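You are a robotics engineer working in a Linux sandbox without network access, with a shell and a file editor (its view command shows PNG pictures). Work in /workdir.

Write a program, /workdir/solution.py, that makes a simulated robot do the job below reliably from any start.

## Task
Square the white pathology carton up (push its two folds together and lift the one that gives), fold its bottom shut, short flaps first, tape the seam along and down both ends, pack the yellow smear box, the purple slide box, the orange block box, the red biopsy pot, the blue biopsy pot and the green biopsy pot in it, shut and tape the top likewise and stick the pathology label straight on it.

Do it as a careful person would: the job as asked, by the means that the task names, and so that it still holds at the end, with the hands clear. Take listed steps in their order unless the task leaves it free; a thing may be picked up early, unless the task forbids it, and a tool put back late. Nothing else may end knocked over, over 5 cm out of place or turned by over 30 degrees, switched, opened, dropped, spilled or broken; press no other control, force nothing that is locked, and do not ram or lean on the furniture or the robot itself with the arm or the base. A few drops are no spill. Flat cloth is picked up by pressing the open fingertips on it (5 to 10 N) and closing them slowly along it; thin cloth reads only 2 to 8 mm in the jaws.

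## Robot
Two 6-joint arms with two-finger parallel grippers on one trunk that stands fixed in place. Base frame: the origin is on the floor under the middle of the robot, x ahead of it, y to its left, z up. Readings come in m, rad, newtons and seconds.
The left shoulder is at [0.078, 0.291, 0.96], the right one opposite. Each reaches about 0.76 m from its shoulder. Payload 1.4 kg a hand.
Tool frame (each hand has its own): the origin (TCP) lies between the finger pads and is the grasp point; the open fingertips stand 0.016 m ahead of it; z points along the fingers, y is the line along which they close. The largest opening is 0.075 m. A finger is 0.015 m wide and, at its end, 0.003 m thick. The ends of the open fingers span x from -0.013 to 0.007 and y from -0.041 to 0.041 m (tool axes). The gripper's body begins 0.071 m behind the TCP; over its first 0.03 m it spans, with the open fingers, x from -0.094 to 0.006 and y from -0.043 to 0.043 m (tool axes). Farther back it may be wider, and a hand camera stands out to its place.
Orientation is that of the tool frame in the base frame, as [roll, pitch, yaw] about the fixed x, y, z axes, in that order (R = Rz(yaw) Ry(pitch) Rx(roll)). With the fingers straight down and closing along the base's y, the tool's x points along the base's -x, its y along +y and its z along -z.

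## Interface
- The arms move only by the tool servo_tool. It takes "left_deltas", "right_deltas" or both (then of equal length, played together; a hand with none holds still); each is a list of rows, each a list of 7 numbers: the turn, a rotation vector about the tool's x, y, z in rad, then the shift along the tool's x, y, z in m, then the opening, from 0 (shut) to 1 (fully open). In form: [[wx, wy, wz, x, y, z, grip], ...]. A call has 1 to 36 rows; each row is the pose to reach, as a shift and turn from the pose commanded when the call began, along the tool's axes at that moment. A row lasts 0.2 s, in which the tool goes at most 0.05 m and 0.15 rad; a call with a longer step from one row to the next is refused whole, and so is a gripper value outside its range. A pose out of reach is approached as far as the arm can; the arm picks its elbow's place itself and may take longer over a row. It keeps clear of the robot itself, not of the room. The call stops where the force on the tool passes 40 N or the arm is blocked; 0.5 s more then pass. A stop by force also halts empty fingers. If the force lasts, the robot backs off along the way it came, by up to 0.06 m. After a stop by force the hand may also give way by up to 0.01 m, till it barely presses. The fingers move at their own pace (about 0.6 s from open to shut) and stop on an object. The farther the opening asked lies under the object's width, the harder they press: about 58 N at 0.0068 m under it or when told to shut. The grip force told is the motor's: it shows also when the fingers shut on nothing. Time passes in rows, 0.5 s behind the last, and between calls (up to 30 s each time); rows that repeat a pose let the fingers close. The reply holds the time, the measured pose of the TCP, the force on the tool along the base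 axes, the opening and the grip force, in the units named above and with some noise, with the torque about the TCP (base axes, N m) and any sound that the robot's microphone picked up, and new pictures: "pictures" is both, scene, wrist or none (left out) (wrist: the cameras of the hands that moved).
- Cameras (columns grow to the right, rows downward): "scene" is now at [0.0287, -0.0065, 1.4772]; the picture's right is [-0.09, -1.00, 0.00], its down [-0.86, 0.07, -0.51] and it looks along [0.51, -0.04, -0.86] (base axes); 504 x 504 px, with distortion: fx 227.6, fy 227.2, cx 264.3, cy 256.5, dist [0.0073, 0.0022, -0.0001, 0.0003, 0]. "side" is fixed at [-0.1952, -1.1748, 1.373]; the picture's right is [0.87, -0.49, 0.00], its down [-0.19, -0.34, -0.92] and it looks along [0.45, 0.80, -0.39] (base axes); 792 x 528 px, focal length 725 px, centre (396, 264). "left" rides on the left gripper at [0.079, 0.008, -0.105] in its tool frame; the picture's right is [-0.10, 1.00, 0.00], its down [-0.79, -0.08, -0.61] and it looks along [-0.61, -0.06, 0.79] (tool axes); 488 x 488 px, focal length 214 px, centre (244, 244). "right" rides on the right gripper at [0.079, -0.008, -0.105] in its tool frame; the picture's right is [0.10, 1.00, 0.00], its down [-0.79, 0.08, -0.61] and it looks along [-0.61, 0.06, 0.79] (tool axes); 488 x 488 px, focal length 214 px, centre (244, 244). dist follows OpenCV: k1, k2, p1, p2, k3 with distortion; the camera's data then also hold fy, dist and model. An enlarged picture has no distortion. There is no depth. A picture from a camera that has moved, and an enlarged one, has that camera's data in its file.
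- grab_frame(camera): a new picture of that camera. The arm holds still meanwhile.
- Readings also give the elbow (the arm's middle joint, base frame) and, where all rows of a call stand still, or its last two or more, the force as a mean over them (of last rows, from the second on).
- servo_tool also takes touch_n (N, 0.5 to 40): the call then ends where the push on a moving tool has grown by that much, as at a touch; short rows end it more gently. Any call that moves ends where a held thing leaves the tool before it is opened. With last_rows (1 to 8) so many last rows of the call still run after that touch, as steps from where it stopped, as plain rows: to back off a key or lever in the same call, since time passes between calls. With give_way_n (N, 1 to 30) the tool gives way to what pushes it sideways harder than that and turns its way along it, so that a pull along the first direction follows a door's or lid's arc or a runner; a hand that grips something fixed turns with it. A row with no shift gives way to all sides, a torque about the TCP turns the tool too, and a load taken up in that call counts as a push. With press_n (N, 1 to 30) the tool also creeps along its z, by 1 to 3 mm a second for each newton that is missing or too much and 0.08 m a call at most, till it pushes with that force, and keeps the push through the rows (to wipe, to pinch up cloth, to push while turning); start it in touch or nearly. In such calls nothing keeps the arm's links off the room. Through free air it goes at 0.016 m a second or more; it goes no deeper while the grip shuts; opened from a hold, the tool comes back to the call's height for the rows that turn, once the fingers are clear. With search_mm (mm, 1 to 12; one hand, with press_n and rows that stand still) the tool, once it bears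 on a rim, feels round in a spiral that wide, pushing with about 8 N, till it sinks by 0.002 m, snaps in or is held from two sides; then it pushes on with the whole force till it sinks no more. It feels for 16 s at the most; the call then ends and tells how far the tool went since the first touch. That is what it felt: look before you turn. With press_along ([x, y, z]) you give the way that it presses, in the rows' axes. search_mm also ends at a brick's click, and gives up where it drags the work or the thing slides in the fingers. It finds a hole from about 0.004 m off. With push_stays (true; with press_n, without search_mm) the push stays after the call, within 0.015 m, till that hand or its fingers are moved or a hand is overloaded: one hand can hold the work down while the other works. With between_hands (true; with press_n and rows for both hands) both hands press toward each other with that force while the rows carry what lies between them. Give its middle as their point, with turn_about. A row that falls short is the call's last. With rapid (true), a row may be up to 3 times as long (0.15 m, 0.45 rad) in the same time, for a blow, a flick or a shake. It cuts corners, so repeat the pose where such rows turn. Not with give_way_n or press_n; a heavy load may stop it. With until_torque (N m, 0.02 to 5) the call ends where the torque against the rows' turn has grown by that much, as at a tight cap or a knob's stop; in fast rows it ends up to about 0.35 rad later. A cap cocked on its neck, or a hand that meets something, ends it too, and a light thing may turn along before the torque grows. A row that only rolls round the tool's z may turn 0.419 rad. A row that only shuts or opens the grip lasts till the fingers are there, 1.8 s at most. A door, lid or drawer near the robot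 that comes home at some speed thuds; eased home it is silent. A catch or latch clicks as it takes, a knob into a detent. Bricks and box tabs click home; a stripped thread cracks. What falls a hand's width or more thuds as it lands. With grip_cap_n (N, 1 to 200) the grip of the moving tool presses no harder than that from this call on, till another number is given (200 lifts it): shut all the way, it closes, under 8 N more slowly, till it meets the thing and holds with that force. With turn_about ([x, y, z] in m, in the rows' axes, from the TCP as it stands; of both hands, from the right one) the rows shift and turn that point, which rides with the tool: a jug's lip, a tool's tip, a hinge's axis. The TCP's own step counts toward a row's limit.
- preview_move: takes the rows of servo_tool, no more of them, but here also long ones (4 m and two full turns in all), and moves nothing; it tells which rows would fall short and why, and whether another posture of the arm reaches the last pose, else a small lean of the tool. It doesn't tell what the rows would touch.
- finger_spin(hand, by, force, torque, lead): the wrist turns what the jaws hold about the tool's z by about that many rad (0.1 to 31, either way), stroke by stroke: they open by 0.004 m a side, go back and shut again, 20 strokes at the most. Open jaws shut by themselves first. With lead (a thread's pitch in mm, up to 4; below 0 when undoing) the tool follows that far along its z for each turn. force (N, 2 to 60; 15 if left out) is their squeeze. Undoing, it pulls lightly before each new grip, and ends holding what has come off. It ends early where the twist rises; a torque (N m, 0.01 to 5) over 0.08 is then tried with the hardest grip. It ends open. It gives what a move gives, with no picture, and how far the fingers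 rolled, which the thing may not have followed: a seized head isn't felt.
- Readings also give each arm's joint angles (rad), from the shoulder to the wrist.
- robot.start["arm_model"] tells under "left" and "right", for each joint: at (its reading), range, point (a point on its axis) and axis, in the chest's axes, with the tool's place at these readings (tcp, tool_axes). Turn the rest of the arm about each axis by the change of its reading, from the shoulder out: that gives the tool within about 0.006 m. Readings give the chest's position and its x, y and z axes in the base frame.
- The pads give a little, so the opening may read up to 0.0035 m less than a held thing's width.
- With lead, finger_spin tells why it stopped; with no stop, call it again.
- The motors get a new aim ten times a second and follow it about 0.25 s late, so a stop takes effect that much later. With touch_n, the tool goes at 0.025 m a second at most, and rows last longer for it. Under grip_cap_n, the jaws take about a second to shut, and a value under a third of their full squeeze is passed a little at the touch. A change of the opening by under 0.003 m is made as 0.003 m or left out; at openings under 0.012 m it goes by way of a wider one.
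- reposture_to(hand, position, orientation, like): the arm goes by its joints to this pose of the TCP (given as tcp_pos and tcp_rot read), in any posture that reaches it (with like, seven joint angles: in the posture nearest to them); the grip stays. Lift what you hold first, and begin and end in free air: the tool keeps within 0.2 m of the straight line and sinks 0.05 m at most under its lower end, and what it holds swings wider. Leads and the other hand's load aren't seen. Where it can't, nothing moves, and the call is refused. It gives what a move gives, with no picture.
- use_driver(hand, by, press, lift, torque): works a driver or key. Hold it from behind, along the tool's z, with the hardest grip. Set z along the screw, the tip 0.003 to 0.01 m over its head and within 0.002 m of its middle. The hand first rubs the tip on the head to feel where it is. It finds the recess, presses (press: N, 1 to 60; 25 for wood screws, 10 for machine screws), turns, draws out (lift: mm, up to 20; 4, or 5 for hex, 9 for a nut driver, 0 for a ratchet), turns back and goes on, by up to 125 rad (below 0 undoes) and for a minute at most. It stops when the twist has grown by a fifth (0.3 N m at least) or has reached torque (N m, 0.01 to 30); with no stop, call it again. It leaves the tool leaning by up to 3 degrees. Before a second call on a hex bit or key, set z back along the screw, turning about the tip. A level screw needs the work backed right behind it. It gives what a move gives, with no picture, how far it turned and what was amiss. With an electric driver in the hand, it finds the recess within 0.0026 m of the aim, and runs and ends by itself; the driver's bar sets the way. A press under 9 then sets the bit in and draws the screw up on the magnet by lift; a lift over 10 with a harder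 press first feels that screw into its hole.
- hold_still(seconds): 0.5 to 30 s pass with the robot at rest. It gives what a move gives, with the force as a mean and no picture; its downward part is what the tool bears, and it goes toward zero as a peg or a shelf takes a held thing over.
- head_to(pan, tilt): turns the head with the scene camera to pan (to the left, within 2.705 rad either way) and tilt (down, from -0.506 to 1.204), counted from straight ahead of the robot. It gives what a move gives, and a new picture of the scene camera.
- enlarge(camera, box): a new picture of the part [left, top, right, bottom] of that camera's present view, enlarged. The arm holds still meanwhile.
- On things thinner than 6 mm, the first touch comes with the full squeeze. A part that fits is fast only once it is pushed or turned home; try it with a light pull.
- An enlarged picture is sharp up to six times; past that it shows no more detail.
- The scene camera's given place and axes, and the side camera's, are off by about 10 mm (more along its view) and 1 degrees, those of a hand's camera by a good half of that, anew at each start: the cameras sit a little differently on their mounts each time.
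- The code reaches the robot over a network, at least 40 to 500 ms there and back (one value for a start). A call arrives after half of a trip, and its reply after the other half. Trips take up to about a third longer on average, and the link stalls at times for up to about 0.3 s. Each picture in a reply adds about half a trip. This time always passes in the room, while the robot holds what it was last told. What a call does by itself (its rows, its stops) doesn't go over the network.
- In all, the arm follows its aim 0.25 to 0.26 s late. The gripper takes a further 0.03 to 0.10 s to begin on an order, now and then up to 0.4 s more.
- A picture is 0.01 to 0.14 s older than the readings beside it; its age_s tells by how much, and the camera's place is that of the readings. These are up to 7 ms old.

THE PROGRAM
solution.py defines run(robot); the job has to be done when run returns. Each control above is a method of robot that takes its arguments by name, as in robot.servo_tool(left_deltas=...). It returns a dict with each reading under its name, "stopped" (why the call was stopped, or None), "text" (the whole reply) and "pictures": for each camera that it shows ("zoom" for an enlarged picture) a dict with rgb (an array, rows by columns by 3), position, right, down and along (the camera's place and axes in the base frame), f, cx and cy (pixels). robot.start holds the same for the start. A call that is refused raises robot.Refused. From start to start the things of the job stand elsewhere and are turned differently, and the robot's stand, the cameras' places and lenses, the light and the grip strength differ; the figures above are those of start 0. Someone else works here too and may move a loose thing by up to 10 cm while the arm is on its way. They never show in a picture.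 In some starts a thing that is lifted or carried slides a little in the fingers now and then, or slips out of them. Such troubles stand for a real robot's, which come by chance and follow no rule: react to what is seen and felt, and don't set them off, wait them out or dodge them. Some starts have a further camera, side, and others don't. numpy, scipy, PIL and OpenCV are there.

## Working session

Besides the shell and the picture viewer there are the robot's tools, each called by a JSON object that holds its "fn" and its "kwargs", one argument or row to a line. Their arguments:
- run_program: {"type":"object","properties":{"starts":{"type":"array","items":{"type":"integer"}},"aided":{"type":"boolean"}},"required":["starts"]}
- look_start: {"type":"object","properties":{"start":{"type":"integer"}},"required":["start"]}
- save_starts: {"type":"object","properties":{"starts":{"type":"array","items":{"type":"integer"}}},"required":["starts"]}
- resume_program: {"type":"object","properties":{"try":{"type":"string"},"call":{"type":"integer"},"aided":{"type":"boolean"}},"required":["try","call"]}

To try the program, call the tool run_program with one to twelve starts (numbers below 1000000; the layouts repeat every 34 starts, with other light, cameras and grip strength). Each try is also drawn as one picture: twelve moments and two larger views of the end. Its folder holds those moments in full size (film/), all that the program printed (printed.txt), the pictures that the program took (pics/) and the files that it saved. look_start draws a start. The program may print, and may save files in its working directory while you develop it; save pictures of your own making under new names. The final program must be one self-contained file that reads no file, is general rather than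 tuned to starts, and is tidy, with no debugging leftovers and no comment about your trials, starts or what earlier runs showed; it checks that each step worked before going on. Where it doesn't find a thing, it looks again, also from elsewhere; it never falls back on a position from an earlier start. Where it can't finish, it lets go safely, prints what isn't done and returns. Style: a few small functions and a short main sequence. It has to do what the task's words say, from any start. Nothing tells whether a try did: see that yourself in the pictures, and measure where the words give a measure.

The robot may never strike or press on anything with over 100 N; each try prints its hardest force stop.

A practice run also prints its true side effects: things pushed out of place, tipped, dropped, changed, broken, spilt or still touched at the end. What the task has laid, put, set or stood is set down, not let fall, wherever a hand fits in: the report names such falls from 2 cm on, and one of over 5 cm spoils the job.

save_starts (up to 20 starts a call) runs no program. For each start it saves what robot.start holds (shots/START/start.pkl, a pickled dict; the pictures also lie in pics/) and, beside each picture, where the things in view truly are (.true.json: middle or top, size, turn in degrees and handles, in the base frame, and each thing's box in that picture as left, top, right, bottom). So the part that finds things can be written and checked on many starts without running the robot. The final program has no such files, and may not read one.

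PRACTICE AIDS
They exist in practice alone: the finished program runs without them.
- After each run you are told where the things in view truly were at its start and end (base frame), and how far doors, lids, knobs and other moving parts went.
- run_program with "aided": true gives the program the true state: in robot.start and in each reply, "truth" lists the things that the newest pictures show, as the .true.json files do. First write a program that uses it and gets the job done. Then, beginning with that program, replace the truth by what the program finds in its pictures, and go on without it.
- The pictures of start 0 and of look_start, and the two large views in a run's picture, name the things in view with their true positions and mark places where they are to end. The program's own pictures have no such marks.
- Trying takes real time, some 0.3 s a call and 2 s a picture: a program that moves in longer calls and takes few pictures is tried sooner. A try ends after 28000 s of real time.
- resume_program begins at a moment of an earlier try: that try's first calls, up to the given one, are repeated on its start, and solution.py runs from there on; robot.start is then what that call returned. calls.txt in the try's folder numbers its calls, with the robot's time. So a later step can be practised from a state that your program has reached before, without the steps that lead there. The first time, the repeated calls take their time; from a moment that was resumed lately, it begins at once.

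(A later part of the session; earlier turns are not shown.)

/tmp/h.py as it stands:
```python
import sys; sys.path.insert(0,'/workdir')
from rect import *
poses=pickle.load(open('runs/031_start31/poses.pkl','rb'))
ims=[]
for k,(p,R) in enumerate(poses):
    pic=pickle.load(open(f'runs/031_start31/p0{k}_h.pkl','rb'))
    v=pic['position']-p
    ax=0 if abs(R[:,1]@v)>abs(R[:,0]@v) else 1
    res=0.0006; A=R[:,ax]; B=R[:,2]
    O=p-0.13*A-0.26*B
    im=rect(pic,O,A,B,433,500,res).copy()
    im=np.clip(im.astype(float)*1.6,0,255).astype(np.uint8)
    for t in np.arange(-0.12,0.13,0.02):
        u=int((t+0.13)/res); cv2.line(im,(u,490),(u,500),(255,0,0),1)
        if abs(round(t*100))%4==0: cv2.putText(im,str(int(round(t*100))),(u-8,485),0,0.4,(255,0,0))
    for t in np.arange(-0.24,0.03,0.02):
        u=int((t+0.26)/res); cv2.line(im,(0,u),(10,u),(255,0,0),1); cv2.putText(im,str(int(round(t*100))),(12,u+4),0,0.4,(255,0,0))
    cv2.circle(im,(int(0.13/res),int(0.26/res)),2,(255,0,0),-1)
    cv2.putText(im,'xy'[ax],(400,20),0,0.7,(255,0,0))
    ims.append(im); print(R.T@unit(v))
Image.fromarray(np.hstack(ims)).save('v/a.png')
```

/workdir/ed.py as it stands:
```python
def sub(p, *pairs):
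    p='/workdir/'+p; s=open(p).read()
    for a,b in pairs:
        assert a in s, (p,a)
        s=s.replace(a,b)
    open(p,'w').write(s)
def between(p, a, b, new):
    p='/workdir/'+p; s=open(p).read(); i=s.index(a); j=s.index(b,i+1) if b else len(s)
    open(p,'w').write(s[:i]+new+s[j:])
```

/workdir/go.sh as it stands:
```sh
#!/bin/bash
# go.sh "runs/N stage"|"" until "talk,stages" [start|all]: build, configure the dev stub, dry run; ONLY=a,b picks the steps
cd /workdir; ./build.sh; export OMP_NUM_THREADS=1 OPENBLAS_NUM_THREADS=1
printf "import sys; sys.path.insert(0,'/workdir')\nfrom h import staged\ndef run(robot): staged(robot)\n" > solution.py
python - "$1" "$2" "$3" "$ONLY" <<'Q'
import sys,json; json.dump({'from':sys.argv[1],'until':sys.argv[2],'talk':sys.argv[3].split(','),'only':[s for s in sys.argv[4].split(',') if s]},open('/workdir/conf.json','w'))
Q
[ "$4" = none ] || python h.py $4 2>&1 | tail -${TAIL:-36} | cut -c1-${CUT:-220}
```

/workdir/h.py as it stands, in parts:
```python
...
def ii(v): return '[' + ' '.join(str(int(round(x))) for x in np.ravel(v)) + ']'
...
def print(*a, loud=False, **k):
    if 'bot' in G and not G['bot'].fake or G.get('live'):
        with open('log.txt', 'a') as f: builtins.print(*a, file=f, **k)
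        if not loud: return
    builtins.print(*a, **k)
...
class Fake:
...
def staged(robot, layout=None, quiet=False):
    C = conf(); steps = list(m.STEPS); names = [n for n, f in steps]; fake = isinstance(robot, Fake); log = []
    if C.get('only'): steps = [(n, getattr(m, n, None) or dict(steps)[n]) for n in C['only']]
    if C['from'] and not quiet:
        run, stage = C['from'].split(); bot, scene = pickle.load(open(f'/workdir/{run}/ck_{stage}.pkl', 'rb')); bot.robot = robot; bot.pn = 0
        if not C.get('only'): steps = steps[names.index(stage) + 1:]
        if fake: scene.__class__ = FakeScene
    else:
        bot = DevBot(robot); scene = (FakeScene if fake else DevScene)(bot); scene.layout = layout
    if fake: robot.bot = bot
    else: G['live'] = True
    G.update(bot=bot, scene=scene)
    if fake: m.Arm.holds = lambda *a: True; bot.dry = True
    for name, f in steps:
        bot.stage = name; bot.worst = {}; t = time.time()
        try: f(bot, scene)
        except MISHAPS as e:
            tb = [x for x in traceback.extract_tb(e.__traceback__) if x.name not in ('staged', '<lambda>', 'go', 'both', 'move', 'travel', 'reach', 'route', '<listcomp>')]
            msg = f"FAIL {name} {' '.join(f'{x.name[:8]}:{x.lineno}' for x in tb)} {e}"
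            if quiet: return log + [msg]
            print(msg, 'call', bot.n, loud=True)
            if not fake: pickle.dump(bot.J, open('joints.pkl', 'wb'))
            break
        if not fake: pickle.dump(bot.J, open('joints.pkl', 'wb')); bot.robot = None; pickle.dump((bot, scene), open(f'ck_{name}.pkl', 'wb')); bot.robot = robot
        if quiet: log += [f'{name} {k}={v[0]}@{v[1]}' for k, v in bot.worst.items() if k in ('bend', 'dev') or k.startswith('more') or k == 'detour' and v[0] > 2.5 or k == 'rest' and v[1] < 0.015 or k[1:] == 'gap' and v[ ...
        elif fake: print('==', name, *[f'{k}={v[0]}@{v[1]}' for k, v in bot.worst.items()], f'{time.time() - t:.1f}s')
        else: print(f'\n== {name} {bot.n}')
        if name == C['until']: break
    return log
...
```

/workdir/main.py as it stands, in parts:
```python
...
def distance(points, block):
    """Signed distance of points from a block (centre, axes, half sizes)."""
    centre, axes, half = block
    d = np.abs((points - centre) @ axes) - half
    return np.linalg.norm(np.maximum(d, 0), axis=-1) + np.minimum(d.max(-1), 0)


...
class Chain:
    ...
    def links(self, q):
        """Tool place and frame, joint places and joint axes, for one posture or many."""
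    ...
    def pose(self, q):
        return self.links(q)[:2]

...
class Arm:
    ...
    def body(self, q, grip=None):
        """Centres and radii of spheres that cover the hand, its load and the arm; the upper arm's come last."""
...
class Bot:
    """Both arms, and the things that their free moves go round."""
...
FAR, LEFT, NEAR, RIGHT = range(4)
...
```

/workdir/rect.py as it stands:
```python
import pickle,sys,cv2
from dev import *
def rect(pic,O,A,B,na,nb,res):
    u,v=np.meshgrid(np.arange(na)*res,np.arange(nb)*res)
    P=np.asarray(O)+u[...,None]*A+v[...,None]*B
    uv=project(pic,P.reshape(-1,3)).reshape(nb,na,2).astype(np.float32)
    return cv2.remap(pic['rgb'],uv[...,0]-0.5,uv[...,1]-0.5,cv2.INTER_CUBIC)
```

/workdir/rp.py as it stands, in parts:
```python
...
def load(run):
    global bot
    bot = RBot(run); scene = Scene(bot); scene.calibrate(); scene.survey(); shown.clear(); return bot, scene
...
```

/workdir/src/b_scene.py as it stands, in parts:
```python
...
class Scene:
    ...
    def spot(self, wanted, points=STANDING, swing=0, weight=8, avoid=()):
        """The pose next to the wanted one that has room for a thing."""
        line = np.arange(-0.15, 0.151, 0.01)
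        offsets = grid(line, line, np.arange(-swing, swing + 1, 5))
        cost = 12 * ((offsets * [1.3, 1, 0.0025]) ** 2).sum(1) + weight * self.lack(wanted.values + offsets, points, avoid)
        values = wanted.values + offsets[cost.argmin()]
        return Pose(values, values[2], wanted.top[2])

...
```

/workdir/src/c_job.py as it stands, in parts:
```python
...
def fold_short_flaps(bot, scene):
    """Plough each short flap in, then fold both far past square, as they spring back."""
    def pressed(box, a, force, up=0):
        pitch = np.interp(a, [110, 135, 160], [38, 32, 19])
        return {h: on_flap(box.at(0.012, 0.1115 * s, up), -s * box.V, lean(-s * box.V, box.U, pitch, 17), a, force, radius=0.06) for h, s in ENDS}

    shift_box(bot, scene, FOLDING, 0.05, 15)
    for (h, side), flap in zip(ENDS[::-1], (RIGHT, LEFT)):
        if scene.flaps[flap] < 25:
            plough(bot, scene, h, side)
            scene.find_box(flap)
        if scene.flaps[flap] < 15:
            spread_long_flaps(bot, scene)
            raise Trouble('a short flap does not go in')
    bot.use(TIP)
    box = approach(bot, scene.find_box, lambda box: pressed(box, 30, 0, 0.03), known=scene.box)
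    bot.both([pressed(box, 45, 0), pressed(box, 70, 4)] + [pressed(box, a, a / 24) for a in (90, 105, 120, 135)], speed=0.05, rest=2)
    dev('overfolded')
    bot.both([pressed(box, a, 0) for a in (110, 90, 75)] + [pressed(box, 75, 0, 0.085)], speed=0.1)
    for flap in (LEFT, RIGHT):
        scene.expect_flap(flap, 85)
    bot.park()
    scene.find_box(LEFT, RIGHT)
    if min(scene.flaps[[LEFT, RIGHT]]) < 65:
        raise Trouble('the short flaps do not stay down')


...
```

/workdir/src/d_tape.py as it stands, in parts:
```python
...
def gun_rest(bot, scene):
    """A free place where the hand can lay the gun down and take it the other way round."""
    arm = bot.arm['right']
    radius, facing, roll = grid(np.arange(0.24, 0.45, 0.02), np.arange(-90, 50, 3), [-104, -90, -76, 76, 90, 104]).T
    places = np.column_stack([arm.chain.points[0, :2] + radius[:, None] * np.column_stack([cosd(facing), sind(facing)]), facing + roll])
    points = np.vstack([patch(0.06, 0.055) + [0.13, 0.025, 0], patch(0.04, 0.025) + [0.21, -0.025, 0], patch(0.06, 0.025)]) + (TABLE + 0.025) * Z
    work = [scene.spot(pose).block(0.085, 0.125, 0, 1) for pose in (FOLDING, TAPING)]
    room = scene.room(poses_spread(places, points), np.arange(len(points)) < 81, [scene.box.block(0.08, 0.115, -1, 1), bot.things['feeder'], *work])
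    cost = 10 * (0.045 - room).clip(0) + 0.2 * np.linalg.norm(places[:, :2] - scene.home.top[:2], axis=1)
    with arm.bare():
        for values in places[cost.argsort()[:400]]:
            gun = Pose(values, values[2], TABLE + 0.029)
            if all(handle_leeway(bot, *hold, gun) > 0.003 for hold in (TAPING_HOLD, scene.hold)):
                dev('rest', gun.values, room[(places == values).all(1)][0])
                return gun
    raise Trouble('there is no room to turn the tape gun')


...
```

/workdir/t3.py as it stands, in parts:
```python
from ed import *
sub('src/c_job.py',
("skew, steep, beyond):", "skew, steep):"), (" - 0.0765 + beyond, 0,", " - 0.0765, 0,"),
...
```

```bash
cd /workdir && grep -n -E "NOTE|RETRY" runs/126_start2045/log.txt | cut -c1-260; grep -E " (gunturn|tape|tape2|gunback) " runs/126_start2045/trace.txt | grep -E "take_gun|put_down|lay_gun" | cut -c1-150 | head -50
```

```text
68:   RETRY 358 shorts fold_sho:1594 a short flap does not go in
73:   RETRY 410 shorts fold_sho:1594 a short flap does not go in
98:   NOTE 610 tape ["right hand out of reach, approached as far as the arm can: row 1 (row 1: the arm would meet the robot's body; short by 0.005 m and 0.0 rad)"]
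99:   NOTE 611 tape ["right hand out of reach, approached as far as the arm can: row 1 (row 1: the arm would meet the robot's body; short by 0.015 m and 0.0 rad)"]
100:   NOTE 612 tape ["right hand out of reach, approached as far as the arm can: row 1 (row 1: the arm would meet the robot's body; short by 0.025 m and 0.0 rad)"]
101:   NOTE 613 tape ["right hand out of reach, approached as far as the arm can: row 1 (row 1: the arm would meet the robot's body; short by 0.034 m and 0.0 rad)"]
102:   NOTE 614 tape ["right hand out of reach, approached as far as the arm can: row 1 (row 1: the arm would meet the robot's body; short by 0.046 m and 0.0 rad)"]
103:   NOTE 615 tape ["right hand out of reach, approached as far as the arm can: row 1 (row 1: the arm would meet the robot's body; short by 0.045 m and 0.0 rad)"]
104:   NOTE 616 tape ["right hand out of reach, approached as far as the arm can: row 1 (row 1: the arm would meet the robot's body; short by 0.041 m and 0.035 rad)"]
105:   NOTE 617 tape ["right hand out of reach, approached as far as the arm can: row 1 (row 1: the arm would meet the robot's body; short by 0.039 m and 0.035 rad)"]
106:   NOTE 618 tape ["right hand out of reach, approached as far as the arm can: row 1 (row 1: the arm would meet the robot's body; short by 0.057 m and 0.035 rad)"]
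107:   NOTE 619 tape ["right hand out of reach, approached as far as the arm can: row 1 (row 1: the arm would meet the robot's body; short by 0.057 m and 0.035 rad)"]
108:   NOTE 620 tape ["right hand out of reach, approached as far as the arm can: row 1 (row 1: the arm would meet the robot's body; short by 0.055 m and 0.035 rad)"]
109:   NOTE 621 tape ['stopped in row 3 (right hand): the force on the tool passed its limit at 62 N (the readings are from after the stop); the commanded pose is now the measured one']
110:   RETRY 622 tape tape:2002 fetch_gu:1902 take_gun:1851 check_st:384 stopped in row 3 (right hand): the force on the tool passed 
119:   NOTE 679 tape ["right hand out of reach, approached as far as the arm can: row 1 (row 1: the arm would meet the robot's body; short by 0.004 m and 0.0 rad)"]
120:   NOTE 680 tape ["right hand out of reach, approached as far as the arm can: row 1 (row 1: the arm would meet the robot's body; short by 0.014 m and 0.0 rad)"]
121:   NOTE 681 tape ["right hand out of reach, approached as far as the arm can: row 1 (row 1: the arm would meet the robot's body; short by 0.026 m and 0.0 rad)"]
122:   NOTE 682 tape ["right hand out of reach, approached as far as the arm can: row 1 (row 1: the arm would meet the robot's body; short by 0.033 m and 0.0 rad)"]
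123:   NOTE 683 tape ["right hand out of reach, approached as far as the arm can: row 1 (row 1: the arm would meet the robot's body; short by 0.045 m and 0.0 rad)"]
124:   NOTE 684 tape ["right hand out of reach, approached as far as the arm can: row 1 (row 1: the arm would meet the robot's body; short by 0.043 m and 0.0 rad)"]
125:   NOTE 685 tape ["right hand out of reach, approached as far as the arm can: row 1 (row 1: the arm would meet the robot's body; short by 0.04 m and 0.017 rad)"]
126:   NOTE 686 tape ["right hand out of reach, approached as far as the arm can: row 1 (row 1: the arm would meet the robot's body; short by 0.041 m and 0.017 rad)"]
127:   NOTE 687 tape ["right hand out of reach, approached as far as the arm can: row 1 (row 1: the arm would meet the robot's body; short by 0.056 m and 0.017 rad)"]
128:   NOTE 688 tape ["right hand out of reach, approached as far as the arm can: row 1 (row 1: the arm would meet the robot's body; short by 0.055 m and 0.017 rad)"]
129:   NOTE 689 tape ["right hand out of reach, approached as far as the arm can: row 1 (row 1: the arm would meet the robot's body; short by 0.053 m and 0.017 rad)"]
130:   NOTE 690 tape ["right hand out of reach, approached as far as the arm can: row 2 (row 2: the arm would meet the robot's body; short by 0.034 m and 0.017 rad)", 'stopped in row 2 (right hand): the force on the tool 
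131:   RETRY 691 tape tape:2002 fetch_gu:1902 take_gun:1851 check_st:384 stopped in row 2 (right hand): the force on the tool passed 
138:   NOTE 750 tape ["right hand out of reach, approached as far as the arm can: row 1 (row 1: the arm would meet the robot's body; short by 0.01 m and 0.0 rad)"]
139:   NOTE 751 tape ["right hand out of reach, approached as far as the arm can: row 1 (row 1: the arm would meet the robot's body; short by 0.019 m and 0.0 rad)"]
140:   NOTE 752 tape ["right hand out of reach, approached as far as the arm can: row 1 (row 1: the arm would meet the robot's body; short by 0.028 m and 0.0 rad)"]
141:   NOTE 753 tape ["right hand out of reach, approached as far as the arm can: row 1 (row 1: the arm would meet the robot's body; short by 0.039 m and 0.0 rad)"]
142:   NOTE 754 tape ["right hand out of reach, approached as far as the arm can: row 1 (row 1: the arm would meet the robot's body; short by 0.049 m and 0.0 rad)"]
143:   NOTE 755 tape ["right hand out of reach, approached as far as the arm can: row 1 (row 1: the arm would meet the robot's body; short by 0.048 m and 0.0 rad)"]
144:   NOTE 756 tape ["right hand out of reach, approached as far as the arm can: row 1 (row 1: the arm would meet the robot's body; short by 0.046 m and 0.035 rad)"]
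145:   NOTE 757 tape ["right hand out of reach, approached as far as the arm can: row 1 (row 1: the arm would meet the robot's body; short by 0.044 m and 0.035 rad)"]
146:   NOTE 758 tape ["right hand out of reach, approached as far as the arm can: row 1 (row 1: the arm would meet the robot's body; short by 0.064 m and 0.035 rad)"]
147:   NOTE 759 tape ["right hand out of reach, approached as far as the arm can: row 1 (row 1: the arm would meet the robot's body; short by 0.062 m and 0.035 rad)"]
148:   NOTE 760 tape ["right hand out of reach, approached as far as the arm can: row 1 (row 1: the arm would meet the robot's body; short by 0.06 m and 0.035 rad)"]
149:   NOTE 761 tape ["right hand out of reach, approached as far as the arm can: row 1 (row 1: the arm would meet the robot's body; short by 0.029 m and 0.017 rad)"]
150:   NOTE 762 tape ["right hand out of reach, approached as far as the arm can: row 1 (row 1: the arm would meet the robot's body; short by 0.047 m and 0.017 rad)"]
151:   NOTE 763 tape ["right hand out of reach, approached as far as the arm can: row 1 (row 1: the arm would meet the robot's body; short by 0.047 m and 0.017 rad)"]
152:   NOTE 764 tape ["right hand out of reach, approached as far as the arm can: row 1 (row 1: the arm would meet the robot's body; short by 0.043 m and 0.017 rad)"]
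153:   NOTE 765 tape ["right hand out of reach, approached as far as the arm can: row 1 (row 1: the arm would meet the robot's body; short by 0.043 m and 0.017 rad)"]
154:   NOTE 766 tape ['stopped in row 2 (right hand): the force on the tool passed its limit at 51 N (the readings are from after the stop); the commanded pose is now the measured one']
155:   RETRY 767 tape tape:2002 fetch_gu:1902 take_gun:1860 check_st:384 stopped in row 2 (right hand): the force on the tool passed 
156:   NOTE 773 tape ["right hand out of reach, approached as far as the arm can: row 1 (row 1: the arm would meet the robot's body; short by 0.015 m and 0.07 rad)", "stopped in row 1 (right hand): the arm was blocked (ar
160:   NOTE 794 tape ['stopped in row 7 (left hand): the held thing left the tool; the commanded pose is now the measured one']
161:   RETRY 794 tape tape:2001 hold_shu:1731 check_st:384 stopped in row 7 (left hand): the held thing left the tool; 
167:   NOTE 850 tape ['the right forearm leant on something, up to 5 N']
168:   NOTE 851 tape ['the right forearm leant on something, up to 9 N']
169:   NOTE 852 tape ['the right forearm leant on something, up to 15 N']
170:   NOTE 853 tape ['the right forearm leant on something, up to 18 N']
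171:   NOTE 854 tape ['the right forearm leant on something, up to 13 N']
501 gunturn take_gun:1846 r[429 -204 818]e[-6 0 -1]F[0 0 0]w67 q[25 67 157 84 157 20][0 -1 3 -1 0 0] 
503 gunturn take_gun:1846 r[439 -209 814]e[0 -1 0]F[0 0 0]w67 q[24 69 155 84 157 18][0 -1 1 -1 0 -1] 
504 gunturn take_gun:1846 r[438 -207 814]e[-1 0 1]F[0 0 0]w67 q[24 69 154 85 158 19][0 0 0 0 0 0] 
505 gunturn take_gun:1849 r[440 -206 763]e[1 1 0]F[0 0 0]w67 q[24 80 158 70 158 19][0 0 -1 0 0 0] 
506 gunturn take_gun:1850 r[440 -209 764]e[1 -1 1]F[0 0 0]w67 q[24 79 159 70 158 18][0 0 0 0 0 0] 
507 gunturn take_gun:1850 r[437 -208 762]e[-2 0 -1]F[0 0 0]w67 q[24 79 160 69 157 19][0 0 1 0 -1 0] 
508 gunturn take_gun:1851 r[436 -206 762]e[-2 1 -1]F[0 0 0]w22 q[24 79 160 69 156 20][0 0 1 -1 -1 1] 
509 gunturn take_gun:1854 r[438 -207 797]e[-1 1 -1]F[0 0 0]w22 q[24 73 156 80 156 19][0 0 0 0 -1 1] 
510 gunturn put_down:1332 r[257 -159 806]e[-3 1 2]F[0 0 0]w22 q[47 11 246 51 156 158][0 -1 0 1 -1 1] 
511 gunturn put_down:1333 r[259 -160 803]e[0 0 -1]F[0 0 0]w22 q[47 12 246 49 158 157][0 0 0 -1 0 -1] 
512 gunturn put_down:1334 r[260 -160 771]e[1 0 -1]F[0 0 0]w22 q[47 24 250 33 158 157][0 0 0 -1 1 -1] 
513 gunturn put_down:1336 r[255 -162 767]e[-5 -2 -2]F[0 0 0]w22 q[47 26 251 33 158 157][0 1 1 0 0 -1] 
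516 gunturn put_down:1338 r[265 -158 832]e[6 2 3]F[0 0 0]w60 q[47 4 240 62 158 156][0 -1 -1 0 1 -1] 
605 tape take_gun:1846 r[348 -311 925]e[83 -133 106]F[0 0 0]w68 q[8 4 198 96 157 -74][-69 -3 -45 39 -1 51] 
606 tape take_gun:1846 r[266 -179 820]e[1 -1 1]F[0 0 0]w68 q[76 8 243 58 158 -126][0 0 -1 1 0 -1] 
608 tape take_gun:1846 r[268 -181 818]e[2 1 1]F[0 0 0]w68 q[75 8 244 56 158 -130][0 0 -1 0 1 -1] 
609 tape take_gun:1846 r[265 -182 816]e[-1 0 0]F[0 0 0]w68 q[75 8 244 56 157 -128][0 0 0 0 0 1] 
610 tape take_gun:1849 r[265 -182 813]e[-1 0 46]F[0 0 0]w68 q[75 9 245 54 157 -128][0 -17 -6 23 0 1] 
611 tape take_gun:1849 r[265 -182 812]e[-1 0 46]F[0 0 0]w68 q[75 9 245 54 157 -128][0 -17 -6 23 0 1] 
612 tape take_gun:1849 r[265 -182 812]e[-1 0 45]F[0 0 0]w68 q[75 9 245 54 157 -128][0 -17 -6 23 0 1] 
613 tape take_gun:1849 r[265 -182 812]e[-1 0 45]F[0 0 0]w68 q[75 9 245 54 157 -128][0 -17 -6 23 0 1] 
614 tape take_gun:1849 r[265 -182 812]e[-1 0 45]F[0 0 0]w68 q[75 9 245 54 157 -128][0 -17 -6 23 0 1] 
615 tape take_gun:1849 r[265 -182 812]e[-1 0 45]F[0 0 0]w68 q[75 9 245 54 157 -128][0 -17 -6 23 0 1] 
616 tape take_gun:1850 r[265 -182 812]e[-1 0 45]F[0 0 0]w68 q[75 9 245 54 157 -128][0 -17 -6 23 0 1] 
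617 tape take_gun:1850 r[265 -182 812]e[-1 0 45]F[0 0 0]w68 q[75 9 245 54 157 -128][0 -17 -6 23 0 1] 
618 tape take_gun:1850 r[265 -182 812]e[-1 0 45]F[0 0 0]w68 q[75 9 245 54 157 -128][0 -17 -6 23 0 1] 
619 tape take_gun:1850 r[265 -182 812]e[-1 -1 45]F[0 0 0]w68 q[75 9 245 54 157 -128][0 -17 -6 23 0 1] 
620 tape take_gun:1851 r[264 -183 810]e[-2 -1 44]F[0 0 0]w0 q[75 9 246 53 157 -128][0 -17 -5 22 0 1] 
621 tape take_gun:1851 r[268 -186 802]e[2 -5 35]F[0 0 0]w0 q[76 13 247 48 161 -129][1 -13 -4 17 4 1] 
674 tape take_gun:1846 r[339 -301 918]e[72 -118 99]F[0 0 0]w68 q[13 1 205 94 157 -82][-61 -5 -40 37 0 51] 
675 tape take_gun:1846 r[266 -185 818]e[-1 -1 -1]F[0 0 0]w68 q[75 6 246 57 158 -133][0 0 1 0 0 0] 
677 tape take_gun:1846 r[269 -186 817]e[1 1 1]F[0 0 0]w68 q[74 6 246 56 158 -137][0 0 0 0 0 0] 
678 tape take_gun:1846 r[269 -187 816]e[1 0 -1]F[0 0 0]w68 q[73 6 246 55 157 -137][0 0 0 0 0 0] 
679 tape take_gun:1849 r[269 -187 813]e[0 0 46]F[0 0 0]w68 q[73 8 247 54 157 -137][0 -17 -6 24 0 0] 
680 tape take_gun:1849 r[269 -187 813]e[1 0 46]F[0 0 0]w68 q[73 8 246 54 157 -137][0 -17 -7 23 0 0] 
681 tape take_gun:1849 r[269 -187 813]e[1 0 46]F[0 0 0]w68 q[73 8 247 54 157 -137][0 -17 -6 23 0 0] 
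682 tape take_gun:1849 r[269 -187 812]e[0 0 45]F[0 0 0]w68 q[73 8 247 54 157 -137][0 -17 -6 23 0 0] 
683 tape take_gun:1849 r[269 -187 812]e[0 0 45]F[0 0 0]w68 q[73 8 247 54 157 -137][0 -17 -6 23 0 0] 
684 tape take_gun:1849 r[269 -187 812]e[0 0 45]F[0 0 0]w68 q[73 8 247 54 157 -137][0 -17 -6 23 0 0] 
685 tape take_gun:1850 r[269 -187 812]e[0 0 45]F[0 0 0]w68 q[73 8 247 54 157 -137][0 -17 -6 23 0 0] 
686 tape take_gun:1850 r[269 -187 812]e[0 0 45]F[0 0 0]w68 q[73 8 247 54 157 -137][0 -17 -6 23 0 0] 
687 tape take_gun:1850 r[269 -187 812]e[0 0 45]F[0 0 0]w68 q[73 8 247 54 157 -137][0 -17 -6 23 0 0] 
688 tape take_gun:1850 r[269 -187 812]e[0 0 45]F[0 0 0]w68 q[73 7 247 53 157 -138][0 -17 -6 23 0 -1] 
689 tape take_gun:1851 r[268 -188 811]e[0 -1 44]F[0 0 0]w0 q[73 8 247 53 157 -138][0 -17 -6 22 0 -1] 
690 tape take_gun:1851 r[269 -189 803]e[1 -2 36]F[0 0 0]w0 q[73 10 249 48 159 -138][0 -14 -4 18 1 0] 
744 tape take_gun:1846 r[343 -333 928]e[80 -145 109]F[0 0 0]w68 q[0 2 199 98 156 -78][-74 0 -50 41 -1 64] 
745 tape take_gun:1846 r[260 -187 817]e[-3 1 -2]F[0 0 0]w68 q[75 3 249 56 156 -141][1 0 0 0 -1 1] 
747 tape take_gun:1846 r[264 -189 816]e[-1 2 -1]F[0 0 0]w68 q[73 3 250 55 156 -145][0 0 0 -1 -1 0] 
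748 tape take_gun:1846 r[261 -193 816]e[-3 -2 0]F[0 0 0]w68 q[73 3 250 57 157 -145][0 0 0 2 0 0] 
749 tape take_gun:1846 r[264 -191 816]e[0 0 0]F[0 0 0]w68 q[73 3 250 55 158 -144][0 0 0 0 0 1] 
```

```bash
cd /workdir && grep -l "meet the robot" runs/*/log.txt runs/*/printed.txt 2>/dev/null; cat > t42.py <<'E'
import h, glob
from h import *
import builtins
bot = Bot(Fake(pickle.load(open('shots/0/start.pkl', 'rb'))))
P = bot.things['platform']; rows = []
for f in glob.glob('runs/1[12]*/joints.pkl'):
    for j in pickle.load(open(f, 'rb')):
        a = bot.arm[j['h']]; c, r = a.body(j['q'], 0.9); d = (distance(c, P) - r)[:-6]; k = d.argmin()
        rows.append((d[k], f[5:18], j['stage'], j['line'], j['h'][0], int(k), ii(c[k] * 1000)))
rows.sort(); seen = set()
for r in rows:
    if r[1:3] not in seen and len(seen) < 22: seen.add(r[1:3]); builtins.print(round(r[0], 3), *r[1:])
a = bot.arm['right']
for q in ([75, 9, 245, 54, 157, -128], [73, 8, 247, 54, 157, -137]):
    c, r = a.body(np.array(q) / 100, 0.9); d = (distance(c, P) - r)[:-6]; k = d.argmin(); builtins.print('blocked', d[k], k, c[k], len(a.FINGER), len(a.PALM), a.chain.links(np.array(q) / 100)[2], a.chain.pose(np.array(q) / 100)[1])
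E
python t42.py
```

```text
runs/105_start26/log.txt
runs/106_start19/log.txt
runs/107_start19/log.txt
runs/118_start53/log.txt
runs/126_start2045/log.txt
runs/126_start2066/log.txt
runs/105_start26/printed.txt
runs/106_start19/printed.txt
runs/107_start19/printed.txt
runs/118_start53/printed.txt
runs/126_start2045/printed.txt
runs/126_start2066/printed.txt
-0.002 126_start2066 longs2 pinch:1618 l 70 [180 45 866]
0.001 126_start2045 tape take_gun:1851 r 20 [171 -141 855]
0.002 123_start1005 droptest withdraw:1331 l 70 [186 389 864]
0.004 118_start53/j square slide_fl:1331 r 70 [182 -38 873]
0.006 123_start20/j droptest put_down:1313 l 34 [174 446 832]
0.007 126_start2047 longs2 pinch:1618 l 70 [188 39 870]
0.009 126_start2045 longs2 pinch:1618 l 70 [191 57 869]
0.013 126_start2048 longs2 pinch:1618 l 70 [196 46 868]
0.013 126_start2046 longs2 pinch:1618 l 70 [192 47 875]
0.014 126_start2040 longs2 pinch:1618 l 70 [194 46 874]
0.015 118_start1006 square square_u:1409 l 70 [202 312 847]
0.016 126_start2045 tape2 put_down:1332 r 20 [185 -114 861]
0.017 126_start2063 longs2 pinch:1618 l 70 [200 48 868]
0.017 123_start1005 labeltest take_lab:2205 r 46 [181 -414 870]
0.018 118_start53/j labeltest take_lab:2179 r 46 [185 -412 867]
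0.019 126_start2069 longs2 fold_lon:1694 l 84 [209 99 901]
0.024 126_start2047 shorts plough:1566 l 70 [199 174 884]
0.031 126_start2045 gunback take_gun:1850 r 70 [211 -84 879]
0.032 126_start2066 tape take_gun:1849 r 20 [202 -127 822]
0.032 126_start2046 turn clasp:1754 l 70 [210 -150 883]
0.032 126_start2045 gunturn put_down:1336 r 70 [214 -77 876]
0.034 126_start2066 square slide_fl:1377 r 70 [220 -19 860]
blocked 0.01852066984750237 20 [ 0.183 -0.118  0.869] 26 30 [[ 0.06  -0.3    0.919]
 [ 0.075 -0.286  0.96 ]
 [ 0.092 -0.27   1.223]
 [ 0.23  -0.142  1.055]
 [ 0.262 -0.112  0.983]
 [ 0.235 -0.137  0.946]] [[ 0.444 -0.895  0.044]
 [-0.896 -0.442  0.043]
 [-0.019 -0.059 -0.998]]
blocked 0.015643649625335702 20 [ 0.181 -0.129  0.868] 26 30 [[ 0.06  -0.3    0.919]
 [ 0.075 -0.287  0.96 ]
 [ 0.091 -0.273  1.223]
 [ 0.23  -0.148  1.053]
 [ 0.262 -0.12   0.981]
 [ 0.234 -0.145  0.944]] [[ 0.505 -0.862  0.038]
 [-0.863 -0.504  0.035]
 [-0.011 -0.05  -0.999]]
```

```bash
cd /workdir && grep -h -B1 -A1 "meet the robot" runs/126_start2066/log.txt runs/118_start53/log.txt | cut -c1-230; grep -E " longs2 " runs/126_start2066/trace.txt | cut -c1-140 | sed -n 1,22p; python - <<'E'
import pickle,glob,h
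for f in sorted(glob.glob('runs/126*/ck_longs2.pkl')):
    b,s=pickle.load(open(f,'rb')); print(f[14:18], s.box.values, s.rest.values, s.spot(h.CLOSING).values)
E
```

```text
   197 pressed l[2 0 2]   198 84  bbf=90 btf=80 bw=93 ftf=-1 rbf=90 rtf=92 rw=87 [0.438, -0.108, 0.792] 149.0 90 l[1 -3 3] r[2 0 4]
   NOTE 933 longs2 ["left hand out of reach, approached as far as the arm can: row 10 (row 10: the arm would meet the robot's body; short by 0.009 m and 0.0 rad)"]
   NOTE 934 longs2 ["left hand out of reach, approached as far as the arm can: row 1 (row 1: the arm would meet the robot's body; short by 0.009 m and 0.0 rad)"]
   ASTRAY 934 longs2 left 16 0.0
--
   fit 28 flat car 0.74/98 [326 51 -17 0] 
   NOTE 161 square ["right hand out of reach, approached as far as the arm can: row 7 (row 7: the arm would meet the robot's body; short by 0.009 m and 0.035 rad)"]
   fit 29 flat car 0.20/105 [425 78 16 0] 
--
   bend 64 10 0.0
   NOTE 340 labeltest ["right hand out of reach, approached as far as the arm can: row 1 (row 1: the arm would meet the robot's body; short by 0.006 m and 0.017 rad)"]
   50 at l[-12 0 -17]   51 shut l[-12 0 -17]   52 up l[-12 0 -17]FAIL labeltest labeltes:2313 shows_la:1139 look:837 view:155 view:823 setting an array element with a sequence. The requested array has an inhomogeneous shape after 
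889 longs2 pinch:1618 l[483 226 940]e[9 108 5]F[0 0 0]w38 q[2 35 158 83 104 -71][-21 -5 0 7 11 17] 
890 longs2 pinch:1618 l[473 120 933]e[-2 1 -2]F[0 0 0]w38 q[23 39 158 76 93 -89][0 0 1 0 0 0] 
893 longs2 pinch:1618 l[474 119 933]e[-1 1 -2]F[0 0 0]w38 q[23 39 158 76 93 -89][0 0 1 0 0 0] 
894 longs2 pinch:1618 l[478 118 938]e[3 -1 2]F[0 0 0]w38 q[23 40 156 76 93 -88][0 0 -1 0 0 0] 
895 longs2 pinch:1618 l[476 119 934]e[1 0 -2]F[0 0 0]w38 q[23 40 158 75 93 -89][0 0 0 -1 0 0] 
896 longs2 pinch:1619 l[486 80 890]e[-1 0 0]F[0 0 0]w38 q[31 50 161 57 96 -79][0 0 0 0 -1 1] 
897 longs2 pinch:1620 l[487 80 890]e[0 0 -1]F[0 0 0]w3 q[31 50 161 56 97 -78][0 0 0 -1 0 1] 
898 longs2 shift_bo:1662 l[481 58 891]e[-3 -6 0]F[0 0 0]w3 q[51 36 186 19 153 3][0 0 0 -1 -3 -1] 
899 longs2 release:413 l[483 61 891]e[-1 -3 1]F[0 0 0]w30 q[51 36 186 19 156 5][0 0 0 -1 0 0] 
900 longs2 release:414 l[483 61 891]e[-1 -3 1]F[0 0 0]w30 q[51 36 186 19 156 5][1 0 0 -1 0 0] 
901 longs2 let_go:1627 l[449 81 942]e[0 -1 7]F[0 0 0]w30 q[51 14 192 33 156 4][0 -2 0 0 0 0] 
906 longs2 pinch:1618 l[391 106 907]e[0 1 -1]F[0 0 0]w38 q[51 -10 277 -75 152 2][0 0 1 -1 1 0] 
909 longs2 pinch:1618 l[392 106 909]e[1 1 1]F[0 0 0]w38 q[51 -11 277 -74 152 2][0 0 0 -1 1 1] 
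910 longs2 pinch:1618 l[391 105 908]e[0 0 0]F[0 0 0]w38 q[51 -11 277 -73 152 1][0 0 0 0 0 0] 
911 longs2 pinch:1619 l[438 77 887]e[-1 1 0]F[0 0 0]w38 q[52 19 258 -85 152 2][0 0 1 0 0 0] 
912 longs2 pinch:1620 l[440 76 889]e[1 0 2]F[0 0 0]w3 q[52 19 258 -85 153 2][0 0 0 -1 1 1] 
913 longs2 press_sh:1672 r[484 -108 948]e[17 -63 5]F[0 0 0]w74 q[36 37 151 73 130 -36][-13 -3 1 5 2 4] 
914 longs2 press_sh:1672 r[465 -43 945]e[-1 2 2]F[0 0 0]w74 q[49 40 149 68 127 -41][0 0 0 0 -1 0] 
915 longs2 press_sh:1673 r[482 -19 876]e[-1 -2 -2]F[0 0 0]w74 q[52 56 153 49 129 -37][0 0 0 1 0 0] 
916 longs2 press_sh:1674 r[483 -18 875]e[0 -1 -2]F[0 0 0]w74 q[53 56 154 47 130 -37][0 0 1 -1 1 0] 
917 longs2 press_sh:1674 r[483 -17 876]e[0 0 -2]F[0 0 0]w74 q[53 56 154 47 129 -37][0 0 1 -1 0 0] 
918 longs2 press_sh:1675 r[472 -29 837]e[5 15 12]F[0 0 0]w74 q[50 53 178 21 124 -40][1 -1 -1 -4 -3 0] 
2040 [ 0.485 -0.034 59.36 ] [  0.344  -0.157 -63.   ] [ 0.488 -0.025 62.   ]
2045 [ 0.485 -0.04  56.316] [  0.244  -0.134 -59.   ] [ 0.488 -0.025 62.   ]
2046 [ 0.483 -0.04  56.855] [ 0.296 -0.374 58.   ] [ 0.488 -0.025 62.   ]
2047 [ 0.49  -0.037 58.652] [  0.331  -0.164 -63.   ] [ 0.488 -0.025 62.   ]
2048 [ 0.49  -0.036 59.278] [ 0.371 -0.402 58.   ] [ 0.488 -0.025 62.   ]
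2063 [ 0.49  -0.033 56.336] [ 0.479 -0.394 64.   ] [ 0.488 -0.025 62.   ]
2066 [ 0.475 -0.042 58.49 ] [  0.265  -0.139 -65.   ] [ 0.488 -0.025 62.   ]
2069 [ 0.486 -0.026 55.492] [ 0.422 -0.455 80.   ] [ 0.488 -0.025 62.   ]
```

```bash
cd /workdir && python - <<'E'
from ed import *
sub('src/d_tape.py', ("    cost = 10 * (0.045 - room).clip(0) +", "    cost = 10 * (0.045 - room).clip(0) + 50 * (0.275 - places[:, 0]).clip(0) +"))
sub('src/c_job.py', ("if min(scene.flaps[[LEFT, RIGHT]]) < 65:", "if min(scene.flaps[[LEFT, RIGHT]]) < 60:"))
E
sed -i "s/k == 'rest' and v\[1\] < 0.015/k == 'rest' and v[1] < 0.025/" h.py; NOROUTE=1 CUT=330 TAIL=40 G=-0.012 S=0 ./go.sh "" rub "all" all; ls runs/126_start2045/film | head -20
```

```text
0 | stand more stand=r[-1 55 -20 0]@0.007
1 | stand more stand=r[-1 55 -20 0]@0.007 | yellow more yel=11@
3 | stand more stand=l[1 55 -20 0]@0.005
5 | gunturn rest=[30 -39 69]@0.013
6 | stand more stand=l[1 50 -20 0]@-0.0
7 | stand more stand=r[-1 55 -20 0]@0.007
8 | stand more stand=r[-1 55 -20 0]@0.007
11 | purple dev=5@lput_item:2177
12 | gunturn rest=[34 -29 107]@0.015 | stand2 more stand=r[-1 55 -20 0]@0.007
15 | stand more stand=r[-1 55 -20 0]@0.007 | gunturn rest=[32 -26 -95]@0.019
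16 | purple dev=3@lput_item:2177
19 | gunturn rest=[32 -20 111]@0.02 | stand2 more stand=r[-1 55 -20 0]@0.007 | stick bend=64@(10, 0.0001)
20 | stand more stand=r[-1 55 -20 0]@0.007 | gunturn rest=[29 -18 103]@0.019 | purple dev=3@lput_item:2177 | stick bend=48@(0, 0.0001)
21 | stand more stand=r[-1 55 -20 0]@0.007
22 | stand more stand=r[-1 55 -20 0]@0.007
23 | stand more stand=r[-1 55 0 1]@0.007 | gunturn rest=[39 -45 52]@0.019 | longs more way0=7@l[1 -1 48] | tipover dev=4@rclasp:1757 | stand2 more stand=r[-1 55 -20 0]@0.007 | yellow dev=10@lput_item:2183 | purple dev=13@lput_item:2177 | orange dev=10@lput_item:2183 | red dev=10@lput_item:2183 | swap more way0=7@l[1 1 33] | blue
25 | stand more stand=r[-1 55 -20 0]@0.007 | purple more pur=21@
26 | stand more stand=l[1 50 -20 0]@-0.005
28 | yellow more yel=11@
29 | stand more stand=r[-1 55 0 1]@0.007 | shorts more way0=7@l[1 -1 48] | stand2 more stand=r[-1 55 -20 0]@0.007 | yellow dev=5@lput_item:2183 | purple dev=8@lput_item:2177 | orange dev=5@lput_item:2183 | red dev=5@lput_item:2183
31 | orange more ora=-20@
32 | gunturn rest=[29 -23 94]@0.004 | stand2 more stand=r[-1 55 -20 0]@0.007
33 | stand more stand=r[-1 55 -20 0]@0.007 | gunturn rest=[35 -39 58]@0.012 | purple more tiltpur=-0.041@ | purple more pur=27@
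00_0s.png
01_1192s.png
02_1772s.png
03_1923s.png
04_2079s.png
05_2174s.png
06_2242s.png
07_2384s.png
08_2464s.png
09_2502s.png
10_2588s.png
11_2590s.png
```

```bash
cd /workdir && grep -h "short by" runs/1[12]*/printed.txt | grep -v "meet the robot" | sed -E 's/.*NOTE [0-9]+ ([a-zA-Z0-9]+) .*\(row [0-9]+: ([^;]*); short by ([0-9.]+) m and ([0-9.]+).*/\1 | \2 | \3 \4/' | sort -t'|' -k3 -n | tail -22; grep -c "short by" runs/1[12]*/printed.txt | grep -v ":0" | tr '\n' ' '
```

```text
stand2 | the arm can't take that pose from this posture | 0.0 0.052
stand2 | the arm can't take that pose from this posture | 0.0 0.052
runs/118_start53/printed.txt:2 runs/126_start2045/printed.txt:40 runs/126_start2046/printed.txt:1 runs/126_start2048/printed.txt:1 runs/126_start2066/printed.txt:2 
```

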